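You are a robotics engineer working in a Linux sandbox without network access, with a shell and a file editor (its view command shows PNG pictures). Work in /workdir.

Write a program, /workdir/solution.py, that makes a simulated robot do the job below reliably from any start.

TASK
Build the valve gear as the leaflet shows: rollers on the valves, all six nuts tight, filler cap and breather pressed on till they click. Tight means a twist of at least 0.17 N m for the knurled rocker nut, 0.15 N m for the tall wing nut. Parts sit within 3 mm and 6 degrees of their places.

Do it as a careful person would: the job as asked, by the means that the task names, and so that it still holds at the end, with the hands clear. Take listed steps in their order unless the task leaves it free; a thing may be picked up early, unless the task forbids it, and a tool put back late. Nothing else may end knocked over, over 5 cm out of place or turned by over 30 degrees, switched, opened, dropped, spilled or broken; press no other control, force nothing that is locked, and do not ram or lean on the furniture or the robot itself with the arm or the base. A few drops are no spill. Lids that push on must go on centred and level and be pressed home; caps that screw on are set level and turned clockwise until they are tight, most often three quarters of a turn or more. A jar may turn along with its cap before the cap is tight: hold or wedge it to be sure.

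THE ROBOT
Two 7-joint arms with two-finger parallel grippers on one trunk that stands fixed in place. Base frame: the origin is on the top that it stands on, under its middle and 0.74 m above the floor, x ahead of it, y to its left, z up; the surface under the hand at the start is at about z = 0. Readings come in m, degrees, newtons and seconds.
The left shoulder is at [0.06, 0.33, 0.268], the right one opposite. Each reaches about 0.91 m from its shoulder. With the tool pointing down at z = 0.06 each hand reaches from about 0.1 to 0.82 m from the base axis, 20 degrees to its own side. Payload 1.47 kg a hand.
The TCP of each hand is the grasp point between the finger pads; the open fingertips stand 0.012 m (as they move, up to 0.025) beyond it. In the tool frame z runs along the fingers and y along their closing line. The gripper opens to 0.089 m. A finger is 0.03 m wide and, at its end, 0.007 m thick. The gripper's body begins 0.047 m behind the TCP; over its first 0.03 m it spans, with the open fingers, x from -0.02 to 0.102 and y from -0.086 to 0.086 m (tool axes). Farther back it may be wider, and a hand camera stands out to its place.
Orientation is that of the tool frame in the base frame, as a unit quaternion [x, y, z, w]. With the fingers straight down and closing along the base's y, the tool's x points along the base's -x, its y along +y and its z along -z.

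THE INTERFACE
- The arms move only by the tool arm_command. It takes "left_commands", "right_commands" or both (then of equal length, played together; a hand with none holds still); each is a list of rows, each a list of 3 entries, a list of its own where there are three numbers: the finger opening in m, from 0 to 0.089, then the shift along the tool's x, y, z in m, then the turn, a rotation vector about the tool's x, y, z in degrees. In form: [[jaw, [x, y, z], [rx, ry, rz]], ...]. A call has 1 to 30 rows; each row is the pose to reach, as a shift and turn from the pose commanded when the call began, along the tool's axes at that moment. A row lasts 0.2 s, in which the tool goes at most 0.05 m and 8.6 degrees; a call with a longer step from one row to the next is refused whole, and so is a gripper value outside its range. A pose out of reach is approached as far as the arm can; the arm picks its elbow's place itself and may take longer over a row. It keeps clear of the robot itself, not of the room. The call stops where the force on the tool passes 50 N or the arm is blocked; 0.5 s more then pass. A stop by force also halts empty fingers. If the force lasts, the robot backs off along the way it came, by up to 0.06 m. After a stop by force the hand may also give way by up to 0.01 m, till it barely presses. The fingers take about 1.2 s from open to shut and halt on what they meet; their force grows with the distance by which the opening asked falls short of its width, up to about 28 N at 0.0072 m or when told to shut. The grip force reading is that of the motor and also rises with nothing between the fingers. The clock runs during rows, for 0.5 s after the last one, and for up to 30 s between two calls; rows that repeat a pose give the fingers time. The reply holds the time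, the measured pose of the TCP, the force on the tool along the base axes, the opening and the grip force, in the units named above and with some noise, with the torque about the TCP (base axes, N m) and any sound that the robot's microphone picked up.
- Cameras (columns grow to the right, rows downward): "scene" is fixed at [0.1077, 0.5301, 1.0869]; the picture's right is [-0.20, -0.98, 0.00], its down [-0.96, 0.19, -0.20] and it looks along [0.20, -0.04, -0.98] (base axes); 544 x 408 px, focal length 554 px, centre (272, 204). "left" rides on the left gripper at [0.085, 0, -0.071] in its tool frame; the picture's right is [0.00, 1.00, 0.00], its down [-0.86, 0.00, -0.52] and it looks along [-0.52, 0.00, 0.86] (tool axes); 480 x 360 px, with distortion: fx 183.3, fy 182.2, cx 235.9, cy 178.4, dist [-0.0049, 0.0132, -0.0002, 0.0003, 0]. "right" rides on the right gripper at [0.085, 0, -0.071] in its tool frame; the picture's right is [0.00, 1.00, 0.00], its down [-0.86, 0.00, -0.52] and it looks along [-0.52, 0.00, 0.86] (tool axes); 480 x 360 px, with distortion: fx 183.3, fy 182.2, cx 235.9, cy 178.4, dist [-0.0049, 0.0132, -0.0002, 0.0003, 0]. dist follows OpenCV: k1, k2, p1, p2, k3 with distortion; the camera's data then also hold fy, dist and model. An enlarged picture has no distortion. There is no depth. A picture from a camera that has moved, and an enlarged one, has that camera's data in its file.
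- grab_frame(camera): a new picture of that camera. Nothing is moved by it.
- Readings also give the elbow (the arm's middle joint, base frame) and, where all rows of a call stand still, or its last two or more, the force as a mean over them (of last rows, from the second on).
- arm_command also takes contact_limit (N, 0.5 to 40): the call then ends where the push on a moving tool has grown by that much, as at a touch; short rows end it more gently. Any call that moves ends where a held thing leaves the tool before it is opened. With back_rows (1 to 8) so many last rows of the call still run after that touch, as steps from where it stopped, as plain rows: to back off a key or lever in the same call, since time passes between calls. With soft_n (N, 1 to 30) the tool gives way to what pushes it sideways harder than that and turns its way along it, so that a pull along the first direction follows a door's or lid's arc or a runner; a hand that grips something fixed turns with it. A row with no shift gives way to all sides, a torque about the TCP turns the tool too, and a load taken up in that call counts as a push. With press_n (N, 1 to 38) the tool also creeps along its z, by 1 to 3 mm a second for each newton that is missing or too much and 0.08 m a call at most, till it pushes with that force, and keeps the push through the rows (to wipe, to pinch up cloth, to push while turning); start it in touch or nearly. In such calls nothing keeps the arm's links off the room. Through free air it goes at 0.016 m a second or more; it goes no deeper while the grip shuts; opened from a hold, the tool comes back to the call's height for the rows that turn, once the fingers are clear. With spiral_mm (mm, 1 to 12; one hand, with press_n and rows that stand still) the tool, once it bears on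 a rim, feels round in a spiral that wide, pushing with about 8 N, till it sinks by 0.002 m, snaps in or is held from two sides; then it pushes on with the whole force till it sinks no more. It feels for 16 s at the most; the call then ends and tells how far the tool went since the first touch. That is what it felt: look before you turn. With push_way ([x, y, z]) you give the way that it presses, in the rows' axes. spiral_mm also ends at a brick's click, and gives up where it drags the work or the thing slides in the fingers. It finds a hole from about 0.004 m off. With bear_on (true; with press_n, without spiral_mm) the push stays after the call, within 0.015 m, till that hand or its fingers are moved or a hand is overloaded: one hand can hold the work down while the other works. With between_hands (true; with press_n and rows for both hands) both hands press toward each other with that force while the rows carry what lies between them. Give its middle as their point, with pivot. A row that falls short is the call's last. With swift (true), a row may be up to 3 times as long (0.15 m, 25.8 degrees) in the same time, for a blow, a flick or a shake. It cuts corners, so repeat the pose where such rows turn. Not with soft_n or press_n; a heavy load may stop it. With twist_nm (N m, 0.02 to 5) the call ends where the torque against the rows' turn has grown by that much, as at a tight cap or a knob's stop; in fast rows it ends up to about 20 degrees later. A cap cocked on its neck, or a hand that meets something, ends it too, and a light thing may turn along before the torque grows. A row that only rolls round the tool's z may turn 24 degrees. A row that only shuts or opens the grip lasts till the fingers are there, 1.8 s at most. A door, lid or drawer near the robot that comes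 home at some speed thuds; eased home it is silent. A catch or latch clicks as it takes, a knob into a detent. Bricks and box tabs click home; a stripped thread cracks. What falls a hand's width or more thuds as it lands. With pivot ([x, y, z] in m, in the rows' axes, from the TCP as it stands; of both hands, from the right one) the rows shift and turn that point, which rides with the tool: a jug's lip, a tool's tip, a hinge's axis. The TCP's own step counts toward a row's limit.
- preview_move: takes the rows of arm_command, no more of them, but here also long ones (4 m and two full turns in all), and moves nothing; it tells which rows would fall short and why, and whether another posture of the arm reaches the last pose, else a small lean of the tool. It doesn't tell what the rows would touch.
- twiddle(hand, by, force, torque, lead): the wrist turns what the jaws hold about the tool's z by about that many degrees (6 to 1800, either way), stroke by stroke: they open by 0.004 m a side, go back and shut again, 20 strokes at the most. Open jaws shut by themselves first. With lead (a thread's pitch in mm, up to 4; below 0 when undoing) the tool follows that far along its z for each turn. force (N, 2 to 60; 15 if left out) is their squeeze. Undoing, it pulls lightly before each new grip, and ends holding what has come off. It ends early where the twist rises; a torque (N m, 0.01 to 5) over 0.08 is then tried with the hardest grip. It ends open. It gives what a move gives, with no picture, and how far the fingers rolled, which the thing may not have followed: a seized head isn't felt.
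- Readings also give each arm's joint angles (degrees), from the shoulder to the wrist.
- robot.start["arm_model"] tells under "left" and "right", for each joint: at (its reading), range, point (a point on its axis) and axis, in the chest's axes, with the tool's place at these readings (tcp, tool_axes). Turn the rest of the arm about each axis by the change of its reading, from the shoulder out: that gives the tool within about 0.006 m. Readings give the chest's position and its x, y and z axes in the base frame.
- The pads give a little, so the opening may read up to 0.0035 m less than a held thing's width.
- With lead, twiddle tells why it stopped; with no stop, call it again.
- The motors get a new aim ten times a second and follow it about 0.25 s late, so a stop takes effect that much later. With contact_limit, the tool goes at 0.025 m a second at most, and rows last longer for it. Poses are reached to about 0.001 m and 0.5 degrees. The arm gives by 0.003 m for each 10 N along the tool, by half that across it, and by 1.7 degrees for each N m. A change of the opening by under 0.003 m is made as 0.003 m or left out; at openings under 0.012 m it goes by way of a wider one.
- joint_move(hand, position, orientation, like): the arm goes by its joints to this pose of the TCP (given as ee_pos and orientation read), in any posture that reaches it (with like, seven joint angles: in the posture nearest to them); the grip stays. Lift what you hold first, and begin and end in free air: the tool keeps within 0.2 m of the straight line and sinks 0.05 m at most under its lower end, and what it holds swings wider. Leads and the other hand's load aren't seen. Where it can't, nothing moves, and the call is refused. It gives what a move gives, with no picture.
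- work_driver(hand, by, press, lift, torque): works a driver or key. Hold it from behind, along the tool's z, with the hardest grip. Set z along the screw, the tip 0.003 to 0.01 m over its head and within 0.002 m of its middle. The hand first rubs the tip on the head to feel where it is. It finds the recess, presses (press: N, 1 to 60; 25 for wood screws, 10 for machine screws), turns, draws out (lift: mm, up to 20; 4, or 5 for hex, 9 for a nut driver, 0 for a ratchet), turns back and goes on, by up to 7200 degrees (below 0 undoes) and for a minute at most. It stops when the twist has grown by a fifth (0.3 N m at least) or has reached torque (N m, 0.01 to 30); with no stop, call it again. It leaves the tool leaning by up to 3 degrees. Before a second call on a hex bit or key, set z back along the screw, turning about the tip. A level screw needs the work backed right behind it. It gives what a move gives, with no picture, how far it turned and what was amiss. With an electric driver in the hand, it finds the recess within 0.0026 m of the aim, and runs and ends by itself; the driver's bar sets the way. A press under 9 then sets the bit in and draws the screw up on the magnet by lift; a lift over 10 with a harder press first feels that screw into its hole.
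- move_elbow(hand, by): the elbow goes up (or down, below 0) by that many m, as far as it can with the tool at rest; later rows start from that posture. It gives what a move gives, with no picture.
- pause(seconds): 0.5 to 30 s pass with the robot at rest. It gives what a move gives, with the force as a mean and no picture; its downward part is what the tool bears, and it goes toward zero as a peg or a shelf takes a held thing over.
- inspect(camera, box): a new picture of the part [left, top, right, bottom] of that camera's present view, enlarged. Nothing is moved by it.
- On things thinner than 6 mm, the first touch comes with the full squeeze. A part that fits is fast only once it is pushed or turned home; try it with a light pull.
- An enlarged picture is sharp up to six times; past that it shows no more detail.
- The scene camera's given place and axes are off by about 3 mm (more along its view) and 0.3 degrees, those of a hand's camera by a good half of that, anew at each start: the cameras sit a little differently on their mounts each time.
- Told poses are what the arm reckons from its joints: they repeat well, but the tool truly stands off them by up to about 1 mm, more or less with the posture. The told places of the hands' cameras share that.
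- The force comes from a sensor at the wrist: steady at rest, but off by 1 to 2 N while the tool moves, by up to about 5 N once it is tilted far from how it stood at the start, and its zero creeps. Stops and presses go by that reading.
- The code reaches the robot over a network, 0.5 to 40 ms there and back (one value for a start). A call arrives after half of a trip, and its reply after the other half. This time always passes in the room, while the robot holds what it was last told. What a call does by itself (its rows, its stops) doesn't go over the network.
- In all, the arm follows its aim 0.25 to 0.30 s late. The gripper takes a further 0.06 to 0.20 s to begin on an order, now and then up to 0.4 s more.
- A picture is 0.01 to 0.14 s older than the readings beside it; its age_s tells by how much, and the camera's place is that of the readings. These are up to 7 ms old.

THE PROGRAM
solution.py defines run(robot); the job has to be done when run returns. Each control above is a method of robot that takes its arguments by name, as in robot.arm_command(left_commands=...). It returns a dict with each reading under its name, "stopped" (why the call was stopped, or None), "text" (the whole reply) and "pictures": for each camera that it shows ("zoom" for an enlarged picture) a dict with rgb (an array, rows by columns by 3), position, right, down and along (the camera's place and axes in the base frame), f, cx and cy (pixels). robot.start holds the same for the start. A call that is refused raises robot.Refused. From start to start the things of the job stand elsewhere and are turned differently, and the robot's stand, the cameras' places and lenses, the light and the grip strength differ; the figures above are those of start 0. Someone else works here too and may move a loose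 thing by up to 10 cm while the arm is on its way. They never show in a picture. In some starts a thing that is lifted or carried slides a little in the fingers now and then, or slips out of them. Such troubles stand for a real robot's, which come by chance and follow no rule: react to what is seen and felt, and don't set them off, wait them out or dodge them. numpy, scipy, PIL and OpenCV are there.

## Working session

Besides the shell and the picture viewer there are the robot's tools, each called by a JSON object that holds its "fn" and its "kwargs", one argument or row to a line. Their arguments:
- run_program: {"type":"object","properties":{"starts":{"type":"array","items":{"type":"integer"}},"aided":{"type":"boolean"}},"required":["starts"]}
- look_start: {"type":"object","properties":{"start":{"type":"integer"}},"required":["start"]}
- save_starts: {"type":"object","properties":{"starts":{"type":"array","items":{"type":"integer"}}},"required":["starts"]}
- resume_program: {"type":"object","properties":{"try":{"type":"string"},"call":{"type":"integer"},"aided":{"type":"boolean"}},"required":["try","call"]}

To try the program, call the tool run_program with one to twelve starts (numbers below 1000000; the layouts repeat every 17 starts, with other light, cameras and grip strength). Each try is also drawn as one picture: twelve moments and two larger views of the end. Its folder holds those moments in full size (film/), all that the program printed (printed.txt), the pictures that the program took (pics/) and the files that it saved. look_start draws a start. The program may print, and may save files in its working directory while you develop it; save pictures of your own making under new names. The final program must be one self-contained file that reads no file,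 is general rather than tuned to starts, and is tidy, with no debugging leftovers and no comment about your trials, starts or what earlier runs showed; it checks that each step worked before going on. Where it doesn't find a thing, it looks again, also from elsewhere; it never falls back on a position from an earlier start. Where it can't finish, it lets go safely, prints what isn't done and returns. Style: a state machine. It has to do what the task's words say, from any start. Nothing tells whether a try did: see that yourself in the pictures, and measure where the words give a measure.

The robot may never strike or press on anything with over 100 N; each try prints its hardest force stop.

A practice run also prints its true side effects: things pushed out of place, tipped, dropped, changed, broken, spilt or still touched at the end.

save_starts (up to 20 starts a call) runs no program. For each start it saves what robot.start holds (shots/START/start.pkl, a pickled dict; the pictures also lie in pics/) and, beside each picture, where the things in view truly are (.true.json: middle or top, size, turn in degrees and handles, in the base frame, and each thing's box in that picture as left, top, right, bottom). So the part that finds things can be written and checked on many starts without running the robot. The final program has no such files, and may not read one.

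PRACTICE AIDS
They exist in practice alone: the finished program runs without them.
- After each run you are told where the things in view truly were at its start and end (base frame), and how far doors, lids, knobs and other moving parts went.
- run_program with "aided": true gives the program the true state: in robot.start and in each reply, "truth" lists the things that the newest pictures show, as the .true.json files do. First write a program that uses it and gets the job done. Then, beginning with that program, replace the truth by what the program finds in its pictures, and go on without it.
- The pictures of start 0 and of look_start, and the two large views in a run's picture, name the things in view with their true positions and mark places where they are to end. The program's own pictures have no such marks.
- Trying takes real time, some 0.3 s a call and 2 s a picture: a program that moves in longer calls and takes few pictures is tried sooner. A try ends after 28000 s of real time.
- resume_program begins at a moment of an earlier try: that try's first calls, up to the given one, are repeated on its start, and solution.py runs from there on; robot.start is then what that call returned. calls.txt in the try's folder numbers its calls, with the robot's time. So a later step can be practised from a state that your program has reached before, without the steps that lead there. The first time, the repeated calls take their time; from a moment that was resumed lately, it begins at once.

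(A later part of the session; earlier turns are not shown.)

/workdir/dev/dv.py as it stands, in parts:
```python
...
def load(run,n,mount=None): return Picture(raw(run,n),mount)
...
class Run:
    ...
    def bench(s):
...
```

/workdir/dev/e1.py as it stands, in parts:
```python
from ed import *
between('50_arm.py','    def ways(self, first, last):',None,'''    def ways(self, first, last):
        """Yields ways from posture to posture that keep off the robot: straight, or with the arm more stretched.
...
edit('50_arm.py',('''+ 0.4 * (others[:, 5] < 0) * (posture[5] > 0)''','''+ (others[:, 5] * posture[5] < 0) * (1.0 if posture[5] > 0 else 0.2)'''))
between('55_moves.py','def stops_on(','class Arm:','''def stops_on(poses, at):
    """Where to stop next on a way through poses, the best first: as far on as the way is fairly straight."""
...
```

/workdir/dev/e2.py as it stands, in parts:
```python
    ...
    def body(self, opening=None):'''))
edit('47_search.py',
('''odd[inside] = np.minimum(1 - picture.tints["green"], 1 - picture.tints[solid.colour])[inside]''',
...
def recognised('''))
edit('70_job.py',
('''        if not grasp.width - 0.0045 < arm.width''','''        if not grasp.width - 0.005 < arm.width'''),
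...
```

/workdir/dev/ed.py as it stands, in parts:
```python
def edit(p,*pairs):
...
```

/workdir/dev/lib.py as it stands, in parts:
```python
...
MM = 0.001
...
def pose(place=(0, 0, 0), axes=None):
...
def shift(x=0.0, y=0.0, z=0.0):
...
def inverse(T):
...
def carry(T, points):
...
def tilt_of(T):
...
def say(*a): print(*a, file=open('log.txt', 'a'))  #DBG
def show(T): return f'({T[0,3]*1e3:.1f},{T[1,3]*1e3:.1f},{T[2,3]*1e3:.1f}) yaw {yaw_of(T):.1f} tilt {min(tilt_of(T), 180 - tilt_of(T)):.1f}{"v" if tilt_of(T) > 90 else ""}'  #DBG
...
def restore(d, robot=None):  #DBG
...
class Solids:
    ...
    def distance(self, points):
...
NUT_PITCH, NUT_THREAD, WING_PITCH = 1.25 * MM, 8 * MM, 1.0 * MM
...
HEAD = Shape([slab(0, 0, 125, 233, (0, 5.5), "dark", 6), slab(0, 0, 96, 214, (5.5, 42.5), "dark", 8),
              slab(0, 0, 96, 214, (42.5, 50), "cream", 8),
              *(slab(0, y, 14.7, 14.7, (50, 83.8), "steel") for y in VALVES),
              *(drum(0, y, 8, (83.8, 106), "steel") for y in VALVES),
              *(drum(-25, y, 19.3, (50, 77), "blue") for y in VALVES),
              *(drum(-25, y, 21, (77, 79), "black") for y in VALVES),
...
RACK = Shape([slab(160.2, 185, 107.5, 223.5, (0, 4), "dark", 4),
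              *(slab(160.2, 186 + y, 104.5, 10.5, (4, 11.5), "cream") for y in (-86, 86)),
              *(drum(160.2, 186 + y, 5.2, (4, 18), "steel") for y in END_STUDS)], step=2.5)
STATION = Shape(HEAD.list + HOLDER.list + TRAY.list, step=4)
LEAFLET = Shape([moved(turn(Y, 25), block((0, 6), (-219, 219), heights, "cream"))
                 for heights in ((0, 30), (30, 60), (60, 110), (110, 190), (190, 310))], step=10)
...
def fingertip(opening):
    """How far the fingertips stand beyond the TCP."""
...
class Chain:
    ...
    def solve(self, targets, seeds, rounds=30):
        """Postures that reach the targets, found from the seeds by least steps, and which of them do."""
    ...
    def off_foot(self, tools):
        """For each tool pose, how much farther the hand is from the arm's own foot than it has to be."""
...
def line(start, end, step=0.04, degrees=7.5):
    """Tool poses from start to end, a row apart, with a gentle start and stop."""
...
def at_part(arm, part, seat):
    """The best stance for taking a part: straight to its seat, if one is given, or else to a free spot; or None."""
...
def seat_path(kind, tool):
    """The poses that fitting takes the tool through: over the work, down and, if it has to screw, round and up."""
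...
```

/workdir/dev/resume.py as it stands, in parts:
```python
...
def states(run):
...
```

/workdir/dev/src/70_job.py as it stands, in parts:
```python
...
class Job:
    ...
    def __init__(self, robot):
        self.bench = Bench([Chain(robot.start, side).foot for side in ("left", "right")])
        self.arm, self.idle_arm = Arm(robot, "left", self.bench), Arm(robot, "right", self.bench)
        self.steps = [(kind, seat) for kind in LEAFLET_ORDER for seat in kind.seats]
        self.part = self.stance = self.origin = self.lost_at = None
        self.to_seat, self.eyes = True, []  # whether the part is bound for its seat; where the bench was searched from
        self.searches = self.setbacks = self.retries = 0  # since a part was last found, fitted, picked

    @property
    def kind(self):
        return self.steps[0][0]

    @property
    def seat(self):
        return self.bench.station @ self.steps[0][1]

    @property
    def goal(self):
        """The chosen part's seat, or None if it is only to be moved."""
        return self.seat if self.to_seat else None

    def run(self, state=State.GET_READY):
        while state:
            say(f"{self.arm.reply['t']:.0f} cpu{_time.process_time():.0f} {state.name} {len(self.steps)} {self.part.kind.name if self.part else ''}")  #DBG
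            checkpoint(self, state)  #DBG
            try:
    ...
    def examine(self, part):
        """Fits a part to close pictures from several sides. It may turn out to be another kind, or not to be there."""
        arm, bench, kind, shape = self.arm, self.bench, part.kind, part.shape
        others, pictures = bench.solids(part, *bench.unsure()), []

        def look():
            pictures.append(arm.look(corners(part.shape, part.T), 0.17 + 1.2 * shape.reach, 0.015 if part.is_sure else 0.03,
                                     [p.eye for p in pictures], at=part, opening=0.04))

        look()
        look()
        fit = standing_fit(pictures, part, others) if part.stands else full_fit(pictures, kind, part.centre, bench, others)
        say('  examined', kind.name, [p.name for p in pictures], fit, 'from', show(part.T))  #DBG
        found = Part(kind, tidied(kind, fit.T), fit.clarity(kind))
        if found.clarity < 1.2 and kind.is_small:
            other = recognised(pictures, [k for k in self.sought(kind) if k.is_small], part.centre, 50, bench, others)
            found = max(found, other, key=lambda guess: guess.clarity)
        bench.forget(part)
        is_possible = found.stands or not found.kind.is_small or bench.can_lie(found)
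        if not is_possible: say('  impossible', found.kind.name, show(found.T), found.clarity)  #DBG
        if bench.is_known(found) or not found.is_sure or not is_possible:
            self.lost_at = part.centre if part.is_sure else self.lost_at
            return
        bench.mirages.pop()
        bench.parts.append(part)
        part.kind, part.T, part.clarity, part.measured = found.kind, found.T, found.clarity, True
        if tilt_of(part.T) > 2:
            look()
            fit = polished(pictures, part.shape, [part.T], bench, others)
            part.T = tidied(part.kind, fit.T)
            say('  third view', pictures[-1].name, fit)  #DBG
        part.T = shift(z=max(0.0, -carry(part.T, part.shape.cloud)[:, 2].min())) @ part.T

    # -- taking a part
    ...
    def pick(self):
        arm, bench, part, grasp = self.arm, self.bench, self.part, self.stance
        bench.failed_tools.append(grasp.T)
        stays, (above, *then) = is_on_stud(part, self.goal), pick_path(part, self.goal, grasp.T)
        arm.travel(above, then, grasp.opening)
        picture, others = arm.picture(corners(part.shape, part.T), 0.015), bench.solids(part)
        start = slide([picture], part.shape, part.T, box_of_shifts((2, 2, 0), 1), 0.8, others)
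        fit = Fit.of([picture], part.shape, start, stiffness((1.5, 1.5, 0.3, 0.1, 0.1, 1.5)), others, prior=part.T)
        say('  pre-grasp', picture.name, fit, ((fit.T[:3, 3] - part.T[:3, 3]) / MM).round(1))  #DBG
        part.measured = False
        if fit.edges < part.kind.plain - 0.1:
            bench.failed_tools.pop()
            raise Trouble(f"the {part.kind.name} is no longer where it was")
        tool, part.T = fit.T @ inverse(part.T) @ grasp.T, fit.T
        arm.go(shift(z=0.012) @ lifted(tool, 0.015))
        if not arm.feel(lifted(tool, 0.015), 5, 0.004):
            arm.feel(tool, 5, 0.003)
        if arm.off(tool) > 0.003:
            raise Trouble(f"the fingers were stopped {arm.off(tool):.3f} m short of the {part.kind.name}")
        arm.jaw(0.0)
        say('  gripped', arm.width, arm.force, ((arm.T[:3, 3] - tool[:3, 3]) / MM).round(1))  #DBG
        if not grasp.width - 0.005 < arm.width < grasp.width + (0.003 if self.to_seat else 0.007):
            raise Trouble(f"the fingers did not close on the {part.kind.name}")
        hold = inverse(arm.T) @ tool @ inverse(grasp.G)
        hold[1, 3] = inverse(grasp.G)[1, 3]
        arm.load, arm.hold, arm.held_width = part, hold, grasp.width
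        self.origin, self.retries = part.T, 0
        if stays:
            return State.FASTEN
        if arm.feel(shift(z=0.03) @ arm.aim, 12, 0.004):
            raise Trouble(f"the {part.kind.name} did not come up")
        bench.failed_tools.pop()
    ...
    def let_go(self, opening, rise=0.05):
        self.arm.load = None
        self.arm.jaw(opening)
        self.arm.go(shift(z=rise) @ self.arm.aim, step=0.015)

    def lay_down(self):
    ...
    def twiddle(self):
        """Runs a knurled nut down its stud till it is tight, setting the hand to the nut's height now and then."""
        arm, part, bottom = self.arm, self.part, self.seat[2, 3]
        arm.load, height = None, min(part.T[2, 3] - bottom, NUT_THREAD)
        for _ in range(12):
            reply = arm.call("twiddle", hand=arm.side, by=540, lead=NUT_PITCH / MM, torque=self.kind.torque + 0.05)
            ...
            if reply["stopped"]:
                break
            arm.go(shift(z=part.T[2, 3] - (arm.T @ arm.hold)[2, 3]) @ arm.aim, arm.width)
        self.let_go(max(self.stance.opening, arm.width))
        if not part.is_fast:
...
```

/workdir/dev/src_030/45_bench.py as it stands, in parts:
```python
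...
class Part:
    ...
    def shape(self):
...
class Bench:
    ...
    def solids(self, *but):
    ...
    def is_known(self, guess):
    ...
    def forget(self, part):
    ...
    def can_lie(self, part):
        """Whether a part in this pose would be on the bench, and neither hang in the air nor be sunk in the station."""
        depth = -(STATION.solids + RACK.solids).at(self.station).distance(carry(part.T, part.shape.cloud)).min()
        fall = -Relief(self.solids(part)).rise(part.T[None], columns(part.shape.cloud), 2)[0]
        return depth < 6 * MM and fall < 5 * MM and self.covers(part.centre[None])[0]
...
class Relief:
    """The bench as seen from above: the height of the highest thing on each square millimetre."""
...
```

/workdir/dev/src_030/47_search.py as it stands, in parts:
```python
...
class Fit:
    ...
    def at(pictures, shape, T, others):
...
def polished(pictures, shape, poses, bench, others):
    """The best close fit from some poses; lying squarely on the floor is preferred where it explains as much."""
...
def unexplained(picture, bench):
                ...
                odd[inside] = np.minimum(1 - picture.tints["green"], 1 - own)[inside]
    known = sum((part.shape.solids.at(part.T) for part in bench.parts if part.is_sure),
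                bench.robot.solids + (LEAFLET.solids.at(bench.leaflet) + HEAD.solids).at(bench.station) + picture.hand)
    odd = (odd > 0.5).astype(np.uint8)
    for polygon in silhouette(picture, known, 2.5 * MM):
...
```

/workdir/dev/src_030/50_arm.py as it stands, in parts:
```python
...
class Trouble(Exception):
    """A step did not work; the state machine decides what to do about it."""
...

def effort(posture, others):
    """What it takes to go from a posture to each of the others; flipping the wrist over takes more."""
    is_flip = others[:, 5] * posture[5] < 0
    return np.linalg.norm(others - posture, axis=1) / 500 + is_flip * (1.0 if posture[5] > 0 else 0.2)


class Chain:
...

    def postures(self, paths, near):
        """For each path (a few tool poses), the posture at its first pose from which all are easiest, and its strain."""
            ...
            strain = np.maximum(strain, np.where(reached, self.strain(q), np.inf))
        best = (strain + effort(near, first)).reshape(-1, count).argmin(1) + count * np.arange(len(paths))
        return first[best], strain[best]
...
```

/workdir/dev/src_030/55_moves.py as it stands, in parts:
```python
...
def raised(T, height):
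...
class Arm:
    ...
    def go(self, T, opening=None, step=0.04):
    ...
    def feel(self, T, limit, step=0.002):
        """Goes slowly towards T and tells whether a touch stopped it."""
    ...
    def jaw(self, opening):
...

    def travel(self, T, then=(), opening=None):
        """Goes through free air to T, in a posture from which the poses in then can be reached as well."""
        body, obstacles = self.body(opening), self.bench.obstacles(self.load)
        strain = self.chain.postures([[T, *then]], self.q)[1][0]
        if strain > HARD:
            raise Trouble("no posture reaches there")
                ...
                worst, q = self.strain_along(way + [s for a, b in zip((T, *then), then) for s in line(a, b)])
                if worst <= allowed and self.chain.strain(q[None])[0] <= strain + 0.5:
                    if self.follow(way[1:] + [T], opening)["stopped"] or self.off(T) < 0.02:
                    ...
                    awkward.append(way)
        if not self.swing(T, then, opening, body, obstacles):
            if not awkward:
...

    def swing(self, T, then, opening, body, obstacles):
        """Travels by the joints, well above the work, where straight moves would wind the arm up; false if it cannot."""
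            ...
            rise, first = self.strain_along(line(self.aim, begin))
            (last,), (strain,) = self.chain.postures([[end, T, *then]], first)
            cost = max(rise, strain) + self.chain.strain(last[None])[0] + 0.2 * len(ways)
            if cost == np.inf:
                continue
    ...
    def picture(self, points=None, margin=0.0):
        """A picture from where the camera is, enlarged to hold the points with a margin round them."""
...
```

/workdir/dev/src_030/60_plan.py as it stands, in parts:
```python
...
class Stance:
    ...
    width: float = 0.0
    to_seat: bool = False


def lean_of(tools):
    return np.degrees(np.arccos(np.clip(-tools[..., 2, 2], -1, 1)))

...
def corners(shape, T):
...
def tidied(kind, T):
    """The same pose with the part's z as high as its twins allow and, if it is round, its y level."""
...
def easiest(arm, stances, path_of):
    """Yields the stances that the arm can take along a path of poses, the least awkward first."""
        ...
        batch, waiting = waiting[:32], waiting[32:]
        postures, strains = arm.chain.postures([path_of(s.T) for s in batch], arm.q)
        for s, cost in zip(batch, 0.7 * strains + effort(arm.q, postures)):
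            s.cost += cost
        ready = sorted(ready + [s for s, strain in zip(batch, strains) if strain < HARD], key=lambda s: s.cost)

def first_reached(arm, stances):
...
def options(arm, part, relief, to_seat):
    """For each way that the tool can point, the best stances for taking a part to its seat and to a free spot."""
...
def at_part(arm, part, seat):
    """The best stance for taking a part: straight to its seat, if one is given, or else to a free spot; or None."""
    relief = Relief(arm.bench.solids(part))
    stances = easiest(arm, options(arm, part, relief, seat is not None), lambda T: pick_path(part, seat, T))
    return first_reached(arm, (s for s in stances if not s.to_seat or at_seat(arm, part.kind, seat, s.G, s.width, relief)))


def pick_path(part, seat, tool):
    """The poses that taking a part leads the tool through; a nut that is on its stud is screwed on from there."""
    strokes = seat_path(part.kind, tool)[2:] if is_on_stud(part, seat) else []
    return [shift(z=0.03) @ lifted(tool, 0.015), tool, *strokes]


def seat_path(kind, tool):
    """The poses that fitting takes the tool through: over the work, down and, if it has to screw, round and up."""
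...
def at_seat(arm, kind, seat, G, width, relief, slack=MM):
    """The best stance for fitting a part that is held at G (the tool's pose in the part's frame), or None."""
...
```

```bash
cd /workdir/dev; cat > /tmp/e.py <<'EOF'
from ed import *
edit('47_search.py',("""    known = sum((part.shape.solids.at(part.T) for part in bench.parts if part.is_sure),
                bench.robot.solids + (LEAFLET.solids.at(bench.leaflet) + HEAD.solids).at(bench.station) + picture.hand)
""","""    fixed = bench.robot.solids + (LEAFLET.solids.at(bench.leaflet) + HEAD.solids).at(bench.station)
    known = sum((part.shape.solids.at(part.T) for part in bench.parts if part.is_sure), fixed + picture.hand[picture.hand.opaque])
"""))
edit('45_bench.py',('''        """Whether a part in this pose would be on the bench, and neither hang in the air nor be sunk in the station."""
        depth = -(STATION.solids + RACK.solids).at(self.station).distance(carry(part.T, part.shape.cloud)).min()
''','''        """Whether a part in this pose would be on a stand or on the bench, and neither hang in the air nor be sunk."""
        stands = self.station @ np.array(part.kind.homes + part.kind.seats)
        if part.stands and (np.abs(part.T - stands)[:, :3, 3] < (0.005, 0.005, 0.03)).all(1).any():
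            return True
        cloud = carry(part.T, part.shape.cloud)
        depth = -min((STATION.solids + RACK.solids).at(self.station).distance(cloud).min(), cloud[:, 2].min())
'''))
edit('70_job.py',("""        bench.forget(part)
        is_possible = found.stands or not found.kind.is_small or bench.can_lie(found)
        if not is_possible: say('  impossible', found.kind.name, show(found.T), found.clarity)  #DBG
        if bench.is_known(found) or not found.is_sure or not is_possible:
            self.lost_at = part.centre if part.is_sure else self.lost_at
            return
        bench.mirages.pop()
        bench.parts.append(part)
        part.kind, part.T, part.clarity, part.measured = found.kind, found.T, found.clarity, True
        if tilt_of(part.T) > 2:
            look()
            fit = polished(pictures, part.shape, [part.T], bench, others)
            part.T = tidied(part.kind, fit.T)
            say('  third view', pictures[-1].name, fit)  #DBG
        part.T = shift(z=max(0.0, -carry(part.T, part.shape.cloud)[:, 2].min())) @ part.T
""","""        if found.is_sure and tilt_of(found.T) > 2 and not found.stands:
            look(found)
            fit = polished(pictures, found.shape, [found.T], bench, others)
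            found.T = tidied(found.kind, fit.T)
            say('  third view', pictures[-1].name, fit)  #DBG
        bench.forget(part)
        if found.is_sure and found.kind.is_small and not bench.can_lie(found): say('  impossible', found.kind.name, show(found.T), found.clarity)  #DBG
        if bench.is_known(found) or not found.is_sure or found.kind.is_small and not bench.can_lie(found):
            self.lost_at = part.centre if part.is_sure else self.lost_at
            return
        bench.mirages.pop()
        bench.parts.append(part)
        part.kind, part.clarity, part.measured = found.kind, found.clarity, True
        part.T = shift(z=max(0.0, -carry(found.T, found.shape.cloud)[:, 2].min())) @ found.T
"""),
("""        def look():
            pictures.append(arm.look(corners(part.shape, part.T), 0.17 + 1.2 * shape.reach, 0.015 if part.is_sure else 0.03,
                                     [p.eye for p in pictures], at=part, opening=0.04))

        look()
        look()
""","""        def look(guess):
            pictures.append(arm.look(corners(guess.shape, guess.T), 0.17 + 1.2 * guess.shape.reach,
                                     0.015 if guess.is_sure else 0.03, [p.eye for p in pictures], at=part, opening=0.04))

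        look(part)
        look(part)
"""),
("        arm, bench, kind, shape = self.arm, self.bench, part.kind, part.shape\n","        arm, bench, kind = self.arm, self.bench, part.kind\n"),
("""        if not grasp.width - 0.005 < arm.width < grasp.width + (0.003 if self.to_seat else 0.007):
""","""        if not grasp.width - 0.005 < arm.width < grasp.width + (0.003 if self.to_seat else 0.007):
            part.setbacks += arm.width < 0.002
"""),
("""        self.arm.load = None
        self.arm.jaw(opening)
        self.arm.go(shift(z=rise) @ self.arm.aim, step=0.015)
""","""        \"\"\"Opens the fingers and draws them up gently, giving way to what they then bear on.\"\"\"
        arm, top = self.arm, self.arm.aim[2, 3] + rise
        arm.load = None
        arm.jaw(opening)
        for _ in range(4):
            arm.go(pose(arm.T[:3, 3] + np.clip(arm.force, -3, 3) * (1, 1, 0) * 0.1 * MM, arm.aim[:3, :3]))
            if not arm.feel(raised(arm.aim, top), 8, 0.005):
                return
            say('  caught', show(arm.T), arm.force)  #DBG
        raise Trouble("the fingers are caught")
"""),
("""            arm.go(shift(z=part.T[2, 3] - (arm.T @ arm.hold)[2, 3]) @ arm.aim, arm.width)
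""","""            arm.go(shift(z=part.T[2, 3] + above_nut - arm.T[2, 3]) @ arm.aim, arm.width)
"""),
("""        arm.load, height = None, min(part.T[2, 3] - bottom, NUT_THREAD)
""","""        arm.load, height, grip = None, min(part.T[2, 3] - bottom, NUT_THREAD), self.kind.grips[0]
        above_nut = (grip.middle[2] - grip.depth) * MM + fingertip(grip.width * MM)
"""),
("        arm.travel(above, then, grasp.opening)\n","        arm.travel(above, then, grasp.opening, grasp.bend)\n"),
)
edit('50_arm.py',('''def effort(posture, others):
    """What it takes to go from a posture to each of the others; flipping the wrist over takes more."""
    is_flip = others[:, 5] * posture[5] < 0
    return np.linalg.norm(others - posture, axis=1) / 500 + is_flip * (1.0 if posture[5] > 0 else 0.2)
''','''def effort(posture, others, bend=0):
    """What it takes to go from a posture to each of the others. Flipping the wrist over takes more, and so does
    ending with it bent against the sign of bend."""
    flip = (others[:, 5] * posture[5] < 0) * (1.0 if posture[5] > 0 else 0.2)
    return np.linalg.norm(others - posture, axis=1) / 500 + flip + 2.5 * (others[:, 5] * bend < 0)
'''),
("    def postures(self, paths, near):","    def postures(self, paths, near, bend=0):"),
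("effort(near, first))","effort(near, first, bend))"))
edit('55_moves.py',('''    def travel(self, T, then=(), opening=None):
        """Goes through free air to T, in a posture from which the poses in then can be reached as well."""
        body, obstacles = self.body(opening), self.bench.obstacles(self.load)
        strain = self.chain.postures([[T, *then]], self.q)[1][0]
''','''    @property
    def bend(self):
        """The sign of the wrist's bend if that is to be kept, else 0: flipping over would swing a load wide."""
        return np.sign(self.q[5]) if self.load else 0

    def travel(self, T, then=(), opening=None, bend=0):
        """Goes through free air to T, in a posture from which the poses in then can be reached as well."""
        body, obstacles, bend = self.body(opening), self.bench.obstacles(self.load), bend or self.bend
        (posture,), (strain,) = self.chain.postures([[T, *then]], self.q, bend)
'''),
("                if worst <= allowed and self.chain.strain(q[None])[0] <= strain + 0.5:",
 "                if worst <= allowed and self.chain.strain(q[None])[0] <= strain + 0.5 and q[5] * posture[5] * abs(bend) >= 0:"),
("self.swing(T, then, opening, body, obstacles):","self.swing(T, then, opening, bend, body, obstacles):"),
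("    def swing(self, T, then, opening, body, obstacles):","    def swing(self, T, then, opening, bend, body, obstacles):"),
("self.chain.postures([[end, T, *then]], first)","self.chain.postures([[end, T, *then]], first, bend)"),
("            cost = max(rise, strain) + self.chain.strain(last[None])[0] + 0.2 * len(ways)\n",
 "            cost = max(rise, strain) + self.chain.strain(last[None])[0] + 0.2 * len(ways) + 4 * (last[5] * bend < 0)\n"),
)
edit('60_plan.py',("""    to_seat: bool = False


def lean_of""","""    to_seat: bool = False
    bend: int = 0  # -1 if it is best taken with the wrist flipped


def lean_of"""),
("""        postures, strains = arm.chain.postures([path_of(s.T) for s in batch], arm.q)
        for s, cost in zip(batch, 0.7 * strains + effort(arm.q, postures)):
            s.cost += cost
""","""        postures, strains = arm.chain.postures([path_of(s.T) for s in batch], arm.q, arm.bend)
        for s, cost, q in zip(batch, 0.7 * strains + effort(arm.q, postures, arm.bend), postures):
            s.cost, s.bend = s.cost + cost, -int(q[5] < 0)
"""),
("""    relief = Relief(arm.bench.solids(part))
    stances = easiest(arm, options(arm, part, relief, seat is not None), lambda T: pick_path(part, seat, T))
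    return first_reached(arm, (s for s in stances if not s.to_seat or at_seat(arm, part.kind, seat, s.G, s.width, relief)))
""","""    relief = Relief(arm.bench.solids(part))

    def serving(stances):
        for s in stances:
            there = at_seat(arm, part.kind, seat, s.G, s.width, relief) if s.to_seat else s
            if there:
                s.bend = there.bend
                yield s

    stances = options(arm, part, relief, seat is not None)
    return first_reached(arm, serving(easiest(arm, stances, lambda T: pick_path(part, seat, T))))
"""))
EOF
PYTHONPATH=. python3 /tmp/e.py; cd ..; python3 dev/build.py; python3 dev/lint.py; cat dev/sim.py | head -120
```

```text
unused globals ['restore']
unused methods ['persistent_id', 'reducer_override', 'persistent_load', 'get_ready', 'search', 'identify', 'choose', 'measure', 'plan', 'pick', 'fit', 'fasten', 'twiddle', 'strokes', 'press', 'check', 'recover', 'finish']
long lines [1169]
from dv import *
import pickle
class FakeArm(Arm):
    def __init__(s,d,bench):
        s.chain=Chain.__new__(Chain); s.chain.__dict__.update(d['chain']); s.q=d['q']; s.T=s.aim=d['T']; s.bench=bench; s.load=None; s.width=s.opening=0.04; s.previews=0; s.side='left'
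    def reaches(s,T,opening):
        s.previews+=1; return s.chain.off_foot(T[None])[0]>0.011
def scene(d):
    b=Bench(d['feet']); b.station=d['station']; b.leaflet=shift(0.24)
    b.parts=[Part(LEAFLET_ORDER[k],T,fitted=f,measured=m) for k,T,f,m in d['parts']]
    for p in b.parts: p.T=shift(z=max(0.0,-carry(p.T,p.shape.cloud)[:,2].min()))@p.T
    steps=[(k,s) for k in LEAFLET_ORDER for s in k.seats][-d['steps']:]
    part=b.parts[d['i']]
    return FakeArm(d,b),part,(b.station@steps[0][1] if steps[0][0] is part.kind else None)
def tell(arm,part,f):
    if not f: return 'NONE'
    grip=[g for g in part.kind.grips if abs(g.width*MM-f.width)<1e-6]
    b=max(bite(f.G[None],faces(part.shape,g,w)[0],f.width)[0] for g in grip for w in range(len(g.ways)) if abs(g.ways[w][:3,1]@f.G[:3,1])>0.999)
    s=f"{'seat' if f.to_seat else 'move'} c{f.cost:.1f} lean {lean_of(f.T):.0f} skew {span(spin_of(f.T@inverse(part.T@f.G))):.0f} G {show(f.G)} w{f.width*1e3:.0f}/{f.opening*1e3:.0f} bite {b*1e3:.1f} foot {arm.chain.off_foot(f.T[None])[0]*1e3:.0f} gap {arm.bench.obstacles(part).gap(gripper(round(f.opening*1e3),round(f.width*1e3)).at(f.T))*1e3:.1f}"
    if not f.to_seat:
        arm.load,arm.hold,arm.held_width=part,inverse(f.G),f.width
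        r=at_rest(arm); arm.load=None
        if r: P=r.T@inverse(f.G); s+=f" -> tilt {tilt_of(P):.0f} lean {lean_of(r.T):.0f} low {carry(P,part.shape.cloud)[:,2].min()*1e3:.1f} c{r.cost:.1f}"
        else: s+=' -> NO REST'
    return s
if __name__=='__main__':
    for s,d in pickle.load(open('/workdir/dev/fails022.pkl','rb')).items():
        arm,part,seat=scene(d); t=time.time(); f=at_part(arm,part,seat); t=time.time()-t
        print(s,part.kind.name,f'{t:.1f}s p{arm.previews}',tell(arm,part,f))
```

```bash
cd /workdir/dev; cat > /tmp/e.py <<'EOF'
from ed import *
edit('47_search.py',("""    known = sum((part.shape.solids.at(part.T) for part in bench.parts if part.is_sure), fixed + picture.hand[picture.hand.opaque])
""","""    hand = picture.hand[picture.hand.opaque]
    known = sum((part.shape.solids.at(part.T) for part in bench.parts if part.is_sure), fixed + hand)
"""))
edit('70_job.py',("""        if found.is_sure and tilt_of(found.T) > 2 and not found.stands:
            look(found)
""","""        if found.is_sure and tilt_of(found.T) > 2:
            with suppress(Trouble):
                look(found)
"""))
EOF
PYTHONPATH=. python3 /tmp/e.py; cd ..; python3 dev/build.py; python3 dev/lint.py
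cat > /tmp/a.py <<'EOF'
from dv import *
from resume import states
import glob,os
def fake(a):
    def jump(T,q=None):
        if q is None:
            q=a.q
            for P in line(a.T,T):
                q=a.chain.solve(P,q[None],10)[0][0]
        a.T=a.aim=T; a.q=q
        if a.load: a.load.T=a.T@a.hold
        a.reply={**a.reply,'stopped':None}
    def follow(poses,opening=None,**k):
        for P in poses: jump(P)
        return a.reply
    def jm(T,q): jump(T,q); return True
    a.follow=follow; a.joint_move=jm; a.reaches=lambda T,o: a.chain.off_foot(T[None])[0]>0.011
_say=say
for name in sys.argv[1:]:
    S=states(name); out=[]
    for i,s in enumerate(S[:-1]):
        if getattr(s['state'],'name',s['state'])!='PLAN' or getattr(S[i+1]['state'],'name',S[i+1]['state'])!='PICK': continue
        job,_=restore(s); a=job.arm; fake(a); part=job.part
        globals()['say']=lambda *a:None
        g=at_part(a,part,job.goal)
        if not g or not g.to_seat: out.append('move'); continue
        above,*then=pick_path(part,job.goal,g.T)
        try:
            a.travel(above,then,g.opening,g.bend); a.go(g.T); q1=a.q; s1=a.chain.strain(q1[None])[0]
            a.load,a.hold,a.held_width,a.width=part,inverse(g.G),g.width,g.width
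            a.go(shift(z=0.055)@a.aim)
            st=at_seat(a,part.kind,job.seat,g.G,g.width,Relief(job.bench.solids(part)),3*MM); path=seat_path(part.kind,st.T)
            a.travel(path[0],path[1:]); a.go(path[1])
            out.append(f"{part.kind.name[-4:]} {'+-'[int(q1[5]<0)]}{s1:.1f}{'+-'[int(a.q[5]<0)]}{a.chain.strain(a.q[None])[0]:.1f}"+(' FLIP' if q1[5]*a.q[5]<0 else ''))
        except Trouble as t: out.append(f'{part.kind.name} {t}')
    print(name,'; '.join(out))
EOF
time (./py /tmp/a.py 030_start96 030_start98 026_start89 & ./py /tmp/a.py 030_start95 030_start93 026_start91; wait)
```

```text
unused globals ['restore']
unused methods ['persistent_id', 'reducer_override', 'persistent_load', 'get_ready', 'search', 'identify', 'choose', 'measure', 'plan', 'pick', 'fit', 'fasten', 'twiddle', 'strokes', 'press', 'check', 'recover', 'finish']
long lines []
  swing (276.1,100.7,137.8) yaw -24.7 tilt 0.0v [ 43. -23.   4. 155.   2.  48.  21.] -> (264.7,322.7,164.4) yaw -180.0 tilt 0.1v [  56.  -77.  -39.  161.  -38.   93. -136.] 1
  swing (207.1,98.9,155.9) yaw -0.2 tilt 22.4v [ 78.   9.  -4. 126. 162. -61. -92.] -> (275.9,141.1,128.3) yaw -141.1 tilt 0.0v [103.  -8. -57. 127. 172. -58.  90.] 1
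  swing (275.6,181.1,138.9) yaw -179.5 tilt 0.1v [  36.  -36.   -2.  164.   -1.   52. -144.] -> (264.6,402.7,164.5) yaw 0.0 tilt 0.1v [ 12. -61. -26. 162. -23.  77.   4.] 1
  swing (370.2,402.6,132.1) yaw -90.6 tilt 12.9v [ -31.  -32.   20.  166.   23.   34. -122.] -> (397.5,360.0,68.3) yaw -135.8 tilt 0.1v [-74.  22.  85. 117. 155. -63.  66.] 3
  swing (397.5,360.0,78.3) yaw -135.8 tilt 0.1v [-57.  30.  66. 126. 142. -47.  78.] -> (264.7,302.8,143.4) yaw -180.0 tilt 0.1v [ 61. -31. -35. 136. 162. -71.  36.] 1
  swing (326.7,287.0,82.9) yaw -28.1 tilt 0.1v [ 16. -25.  -8. 168.  -5.  37. -15.] -> (276.6,382.8,147.5) yaw 0.0 tilt 0.1v [ 18. -59. -27. 161. -23.  76.  10.] 1
  swing (98.5,527.6,84.7) yaw -18.7 tilt 22.4v [ -36. -101.  -82.  168.  -64.   93.  -64.] -> (247.0,282.7,177.3) yaw -179.9 tilt 22.5v [  40.  -40.  -27.  151.   -8.   87. -156.] 1
  swing (160.6,522.9,101.9) yaw -88.3 tilt 30.1v [  -1.  -38.  -72.  152.  -22.   73. -136.] -> (158.5,421.3,73.8) yaw 168.5 tilt 11.3v [  8. -31. -21. 140. 166. -80. -17.] 2
  swing (158.5,421.3,83.8) yaw 168.5 tilt 11.3v [ 10. -13. -31. 160. 161. -42. -16.] -> (244.0,322.7,176.6) yaw 0.0 tilt 11.3v [  46.  -48.  -16.  143.  161.  -74. -142.] 1
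  swing (155.3,583.2,128.8) yaw 162.5 tilt 18.9v [-65. -15.  -0. 149.  -5.  65. 101.] -> (93.3,565.1,74.3) yaw -149.7 tilt 11.2v [-76. -40.   1. 155.  -7.  73. 138.] 1
  swing (93.3,565.1,84.3) yaw -149.7 tilt 11.2v [-78. -26.   2. 167. -10.  47. 142.] -> (236.0,322.7,176.6) yaw 0.0 tilt 11.3v [ -38.  -49.   15.  144. -163.  -74.  150.] 2
  swing (210.9,487.3,114.3) yaw -132.0 tilt 21.7v [  -4.  -32.  -29.  161.  -30.   68. -144.] -> (137.0,465.2,68.3) yaw -166.7 tilt 0.2v [-107.  -40.   24.  142. -164.  -77.  -79.] 2
  swing (137.0,465.2,78.3) yaw -166.7 tilt 0.2v [-111.  -22.   39.  163. -157.  -37.  -80.] -> (314.8,532.7,143.6) yaw -179.9 tilt 0.1v [  32.   11.  -77.  118. -168.  -60.  -52.] 1
  swing (116.5,781.0,84.0) yaw -13.2 tilt 0.1v [ -54.   11.  -29.  131.    8.   40. -102.] -> (290.0,432.6,177.0) yaw -179.9 tilt 0.1v [-48. -48.  22. 158.  17.  69. 140.] 1
  swing (369.3,832.9,84.2) yaw -174.2 tilt 0.2v [-70.  33.  14.  97.  -9.  51. 133.] -> (289.8,512.6,177.1) yaw 0.1 tilt 0.1v [-38. -34.   0. 152.  -0.  62. -38.] 1
  swing (108.7,605.7,106.3) yaw 4.7 tilt 27.8v [-43. -23. -55. 155.   6.  54. -96.] -> (197.9,570.7,76.4) yaw 67.1 tilt 33.8v [ -32.  -38.   -5.  157.  145.  -35. -125.] 2
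  swing (197.9,570.7,86.4) yaw 67.1 tilt 33.8v [-75. -27.  44. 171. 136.  -2. -98.] -> (279.2,552.6,179.6) yaw 0.1 tilt 33.7v [ -93.  -12.   13.  144. -132.  -52.   68.] 1
  swing (85.0,668.0,86.0) yaw 12.3 tilt 0.2v [-103.  -11.   17.  154.    5.   36.  -77.] -> (290.0,432.6,195.2) yaw 45.1 tilt 0.1v [-49. -48.  22. 158.  17.  69.   5.] 1
  swing (406.8,677.6,90.1) yaw -89.9 tilt 0.3v [  -4.   20.  -42.  122.   19.   44. -149.] -> (332.8,492.7,160.1) yaw 90.1 tilt 0.1v [-31. -29.   0. 149.  -0.  60.  59.] 1
  swing (253.8,325.7,167.7) yaw -179.9 tilt 0.1v [-57. -87.  46. 166.  46.  97. 134.] -> (289.7,588.5,219.6) yaw -164.9 tilt 0.1v [-78. -27.  27. 141.  13.  64. 135.] 1
  swing (340.2,276.1,173.8) yaw 129.1 tilt 27.5v [-30. -12.  42. 134.   3.  82. 140.] -> (253.8,325.6,157.9) yaw -11.8 tilt 0.1v [ -50.  -31.   35.  145. -161.  -62.  140.] 2
  swing (253.8,325.6,167.9) yaw -11.8 tilt 0.1v [ -51.  -28.   38.  148. -160.  -56.  140.] -> (289.7,588.5,219.6) yaw 0.1 tilt 0.1v [ 62. -16. -97. 106. 163. -73. 150.] 1
030_start95 hrod +0.0+0.1; hrod +0.1+0.1; hrod +0.1+0.1; hrod +0.2+0.0; uide +0.9+0.1; uide -1.2-0.7; cker +0.0+0.2; cker +0.0+0.1; cker +0.0+0.0; cker +1.4-0.5 FLIP;  nut +0.0+0.1;  nut +0.0+0.1;  nut +0.0+0.0;  nut +0.0+0.0; sket +0.1+0.0; over +0.0+0.0;  nut +0.8+0.1;  nut +1.0+0.1;  nut -0.7-1.4; move; ther +0.1+0.1;  cap +2.1+0.2
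  swing (325.7,131.0,138.3) yaw 167.2 tilt 0.2v [  52.  -20.  -16.  152.   -7.   47. -150.] -> (315.2,352.7,164.4) yaw 0.1 tilt 0.1v [ -5. -44.  -0. 158.  -0.  66.  -5.] 1
  swing (306.8,453.2,149.2) yaw -90.2 tilt 6.2v [ 31. -56. -51. 159. -49.  71. -74.] -> (302.8,425.8,84.0) yaw -71.0 tilt 5.7v [ 26. -64. -42. 158. -37.  75. -60.] 1
  swing (304.0,426.2,94.0) yaw -71.0 tilt 5.7v [ 25. -52. -59. 168. -52.  53. -58.] -> (285.9,232.7,182.6) yaw 0.1 tilt 11.3v [ 62. -66. -17. 152. -25.  86.  54.] 1
  swing (371.2,624.2,84.0) yaw -0.8 tilt 0.2v [-30.   6. -14. 137.   2.  38. -46.] -> (290.3,272.7,176.8) yaw -179.9 tilt 0.1v [  47.  -55.  -28.  159.  -24.   74. -143.] 1
  swing (178.7,447.7,102.9) yaw -85.3 tilt 30.2v [ -13.  -43.  -55.  165.  -16.   70. -128.] -> (188.9,351.5,74.0) yaw 48.0 tilt 0.1v [  35.  -45.  -20.  145.  166.  -79. -108.] 2
  swing (299.2,352.1,157.3) yaw -0.3 tilt 0.6v [-39. -52.  33. 164.  28.  66. -30.] -> (130.6,504.9,76.1) yaw -151.2 tilt 0.1v [-17. -32. -34. 146. 161. -62.  -9.] 2
  swing (130.6,504.9,86.1) yaw -151.2 tilt 0.1v [ -7. -18. -50. 156. 158. -38.  -9.] -> (290.4,232.7,195.0) yaw 120.1 tilt 0.1v [ 86. -20. -51. 135. 162. -60. -13.] 1
  swing (163.8,624.3,86.0) yaw -79.8 tilt 0.2v [ -71.  -16.    1.  160.    0.   36. -150.] -> (290.3,272.7,195.0) yaw 0.1 tilt 0.1v [-10. -52.  21. 160.  17.  71.  -2.] 1
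  swing (119.3,551.4,86.0) yaw -129.2 tilt 0.1v [ -23.  -64.  -63.  170.  -59.   69. -161.] -> (290.2,312.7,195.1) yaw -14.9 tilt 0.1v [ 37. -57. -28. 160. -24.  75.  13.] 1
  swing (406.9,477.6,89.3) yaw -89.9 tilt 0.7v [  17.   -5.  -41.  147.   -6.   36. -109.] -> (333.2,292.8,159.9) yaw 90.1 tilt 0.1v [  8. -39.   0. 155.  -0.  64.  98.] 1
  swing (254.4,125.8,167.3) yaw 0.2 tilt 0.1v [ 61. -35. -14. 158.  -9.  57.  55.] -> (290.0,388.6,219.3) yaw 75.1 tilt 0.1v [-14. -50.  -0. 157.  -0.  72.  61.] 1
  swing (247.4,503.7,99.7) yaw 168.2 tilt 29.0v [-73. -26.  51. 159.  -6.  53. 142.] -> (161.0,541.4,84.8) yaw -9.5 tilt 0.1v [-21. -61. -36. 159. -31.  79. -43.] 1
030_start93 hrod +0.0+0.1; hrod +0.0+0.1; hrod +0.0+0.2; hrod +0.0+0.2; uide +0.0+0.0; move; cker +0.6+2.5; cker +0.0+0.2; cker +0.0+0.3; cker +0.1+0.6; cker -2.7-0.9;  nut -2.1-1.2;  nut +0.0+0.2; move;  nut +0.8+0.3;  nut +0.1+0.3;  nut +0.9+0.4; sket +0.1+0.0; over +0.0+0.1;  nut +0.1+0.0;  nut +0.0+0.1; move; ther +0.9+0.0;  cap +0.0+0.1
  swing (489.8,419.4,78.7) yaw 145.7 tilt 0.0v [ -9.   8.  -3. 134.   1.  37. 133.] -> (314.8,351.3,143.5) yaw 180.0 tilt 0.1v [-40. -51.  30. 157.  24.  71. 152.] 1
  swing (51.6,571.8,107.6) yaw -47.7 tilt 27.9v [ -40.  -65.  -76.  158.  -38.   69. -117.] -> (129.9,531.8,74.6) yaw -45.7 tilt 22.6v [ -87.   -5.   -4.  135. -164.  -68.   35.] 2
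  swing (129.9,531.8,84.6) yaw -45.7 tilt 22.6v [ -88.   10.   -5.  141. -159.  -49.   24.] -> (282.5,331.3,177.0) yaw 0.0 tilt 22.5v [ -31.  -42.   13.  155. -157.  -47.  148.] 1
  swing (348.9,699.6,91.1) yaw 90.7 tilt 10.5v [-14.  23. -44. 118.  25.  58.  18.] -> (294.7,371.3,179.7) yaw 180.0 tilt 11.3v [-37. -40.  25. 152.  12.  77. 157.] 1
  swing (80.2,561.2,84.4) yaw 179.0 tilt 11.4v [-62. -34. -18. 172. -29.  47. 123.] -> (286.1,451.3,176.5) yaw 0.0 tilt 11.2v [  8. -66. -36. 164. -33.  68.  -2.] 1
  swing (406.8,577.4,91.3) yaw -90.0 tilt 0.3v [   4.    6.  -40.  137.    6.   39. -130.] -> (332.7,391.3,160.0) yaw 90.0 tilt 0.1v [-18. -38.   5. 154.   3.  63.  74.] 1
  swing (252.5,225.3,168.8) yaw 0.1 tilt 0.1v [  8. -55.  19. 167.  17.  68.  13.] -> (289.8,487.4,219.2) yaw 45.0 tilt 0.1v [-34. -39.  -0. 152.   0.  67.  10.] 1
026_start91 hrod +0.1+0.2; hrod +0.0+0.2; hrod +0.3+0.2; hrod +0.0+0.4; uide +0.0+0.3; move; move; uide +0.0+0.1; cker -0.5-0.9; move; cker +0.1+0.1; cker +0.0+0.3; cker +1.0+1.3;  nut +0.1+0.3;  nut +0.5+0.3;  nut +0.1+0.2;  nut +0.0+0.1; sket +0.1+0.0; over +0.0+0.1;  nut +0.0+0.1;  nut +1.0+0.0; ther +0.1+0.1;  cap +0.4+0.1Traceback (most recent call last):
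  File "/tmp/a.py", line 32, in <module>
    st=at_seat(a,part.kind,job.seat,g.G,g.width,Relief(job.bench.solids(part)),3*MM); path=seat_path(part.kind,st.T)
                                                                                                               ^^^^
AttributeError: 'NoneType' object has no attribute 'T'

real	2m0.006s
user	2m11.471s
sys	0m2.704s
```

```bash
cd /workdir; ls dev dev/src; wc -l dev/src/*; cat /tmp/a.py
```

```text
dev:
__pycache__
base.py
both.sh
bound.pkl
build.py
calib0.py
calib1.py
colours.pkl
d1.py
d2.py
d3.py
d4.py
d5.py
d6.py
d7.py
d8.py
d9.py
dv.py
e1.py
e2.py
e3.py
e_close.py
e_rivals.py
e_score.py
e_spot.py
ed.py
fails022.pkl
flip.py
geo.py
ih.py
k12.npy
kin.py
lg.sh
lib.py
lint.py
mont.py
plans022.pkl
probe.pkl
reg.py
resume.py
rnd.py
sim.py
src
src_022
src_024
src_025
src_026
src_030
t.py
t1.py
t2.py
t3.py
t4.py
t5.py
t_survey.py
tr.sh
truth.pkl
vt.py
x1.py

dev/src:
10_math.py
15_dbg.py
20_shapes.py
30_tables.py
40_vision.py
45_bench.py
47_search.py
50_arm.py
55_moves.py
60_plan.py
70_job.py
   100 dev/src/10_math.py
    39 dev/src/15_dbg.py
   230 dev/src/20_shapes.py
   199 dev/src/30_tables.py
   253 dev/src/40_vision.py
   179 dev/src/45_bench.py
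   260 dev/src/47_search.py
   150 dev/src/50_arm.py
   266 dev/src/55_moves.py
   261 dev/src/60_plan.py
   563 dev/src/70_job.py
  2500 total
from dv import *
from resume import states
import glob,os
def fake(a):
    def jump(T,q=None):
        if q is None:
            q=a.q
            for P in line(a.T,T):
                q=a.chain.solve(P,q[None],10)[0][0]
        a.T=a.aim=T; a.q=q
        if a.load: a.load.T=a.T@a.hold
        a.reply={**a.reply,'stopped':None}
    def follow(poses,opening=None,**k):
        for P in poses: jump(P)
        return a.reply
    def jm(T,q): jump(T,q); return True
    a.follow=follow; a.joint_move=jm; a.reaches=lambda T,o: a.chain.off_foot(T[None])[0]>0.011
_say=say
for name in sys.argv[1:]:
    S=states(name); out=[]
    for i,s in enumerate(S[:-1]):
        if getattr(s['state'],'name',s['state'])!='PLAN' or getattr(S[i+1]['state'],'name',S[i+1]['state'])!='PICK': continue
        job,_=restore(s); a=job.arm; fake(a); part=job.part
        globals()['say']=lambda *a:None
        g=at_part(a,part,job.goal)
        if not g or not g.to_seat: out.append('move'); continue
        above,*then=pick_path(part,job.goal,g.T)
        try:
            a.travel(above,then,g.opening,g.bend); a.go(g.T); q1=a.q; s1=a.chain.strain(q1[None])[0]
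            a.load,a.hold,a.held_width,a.width=part,inverse(g.G),g.width,g.width
            a.go(shift(z=0.055)@a.aim)
            st=at_seat(a,part.kind,job.seat,g.G,g.width,Relief(job.bench.solids(part)),3*MM); path=seat_path(part.kind,st.T)
            a.travel(path[0],path[1:]); a.go(path[1])
            out.append(f"{part.kind.name[-4:]} {'+-'[int(q1[5]<0)]}{s1:.1f}{'+-'[int(a.q[5]<0)]}{a.chain.strain(a.q[None])[0]:.1f}"+(' FLIP' if q1[5]*a.q[5]<0 else ''))
        except Trouble as t: out.append(f'{part.kind.name} {t}')
    print(name,'; '.join(out))
```

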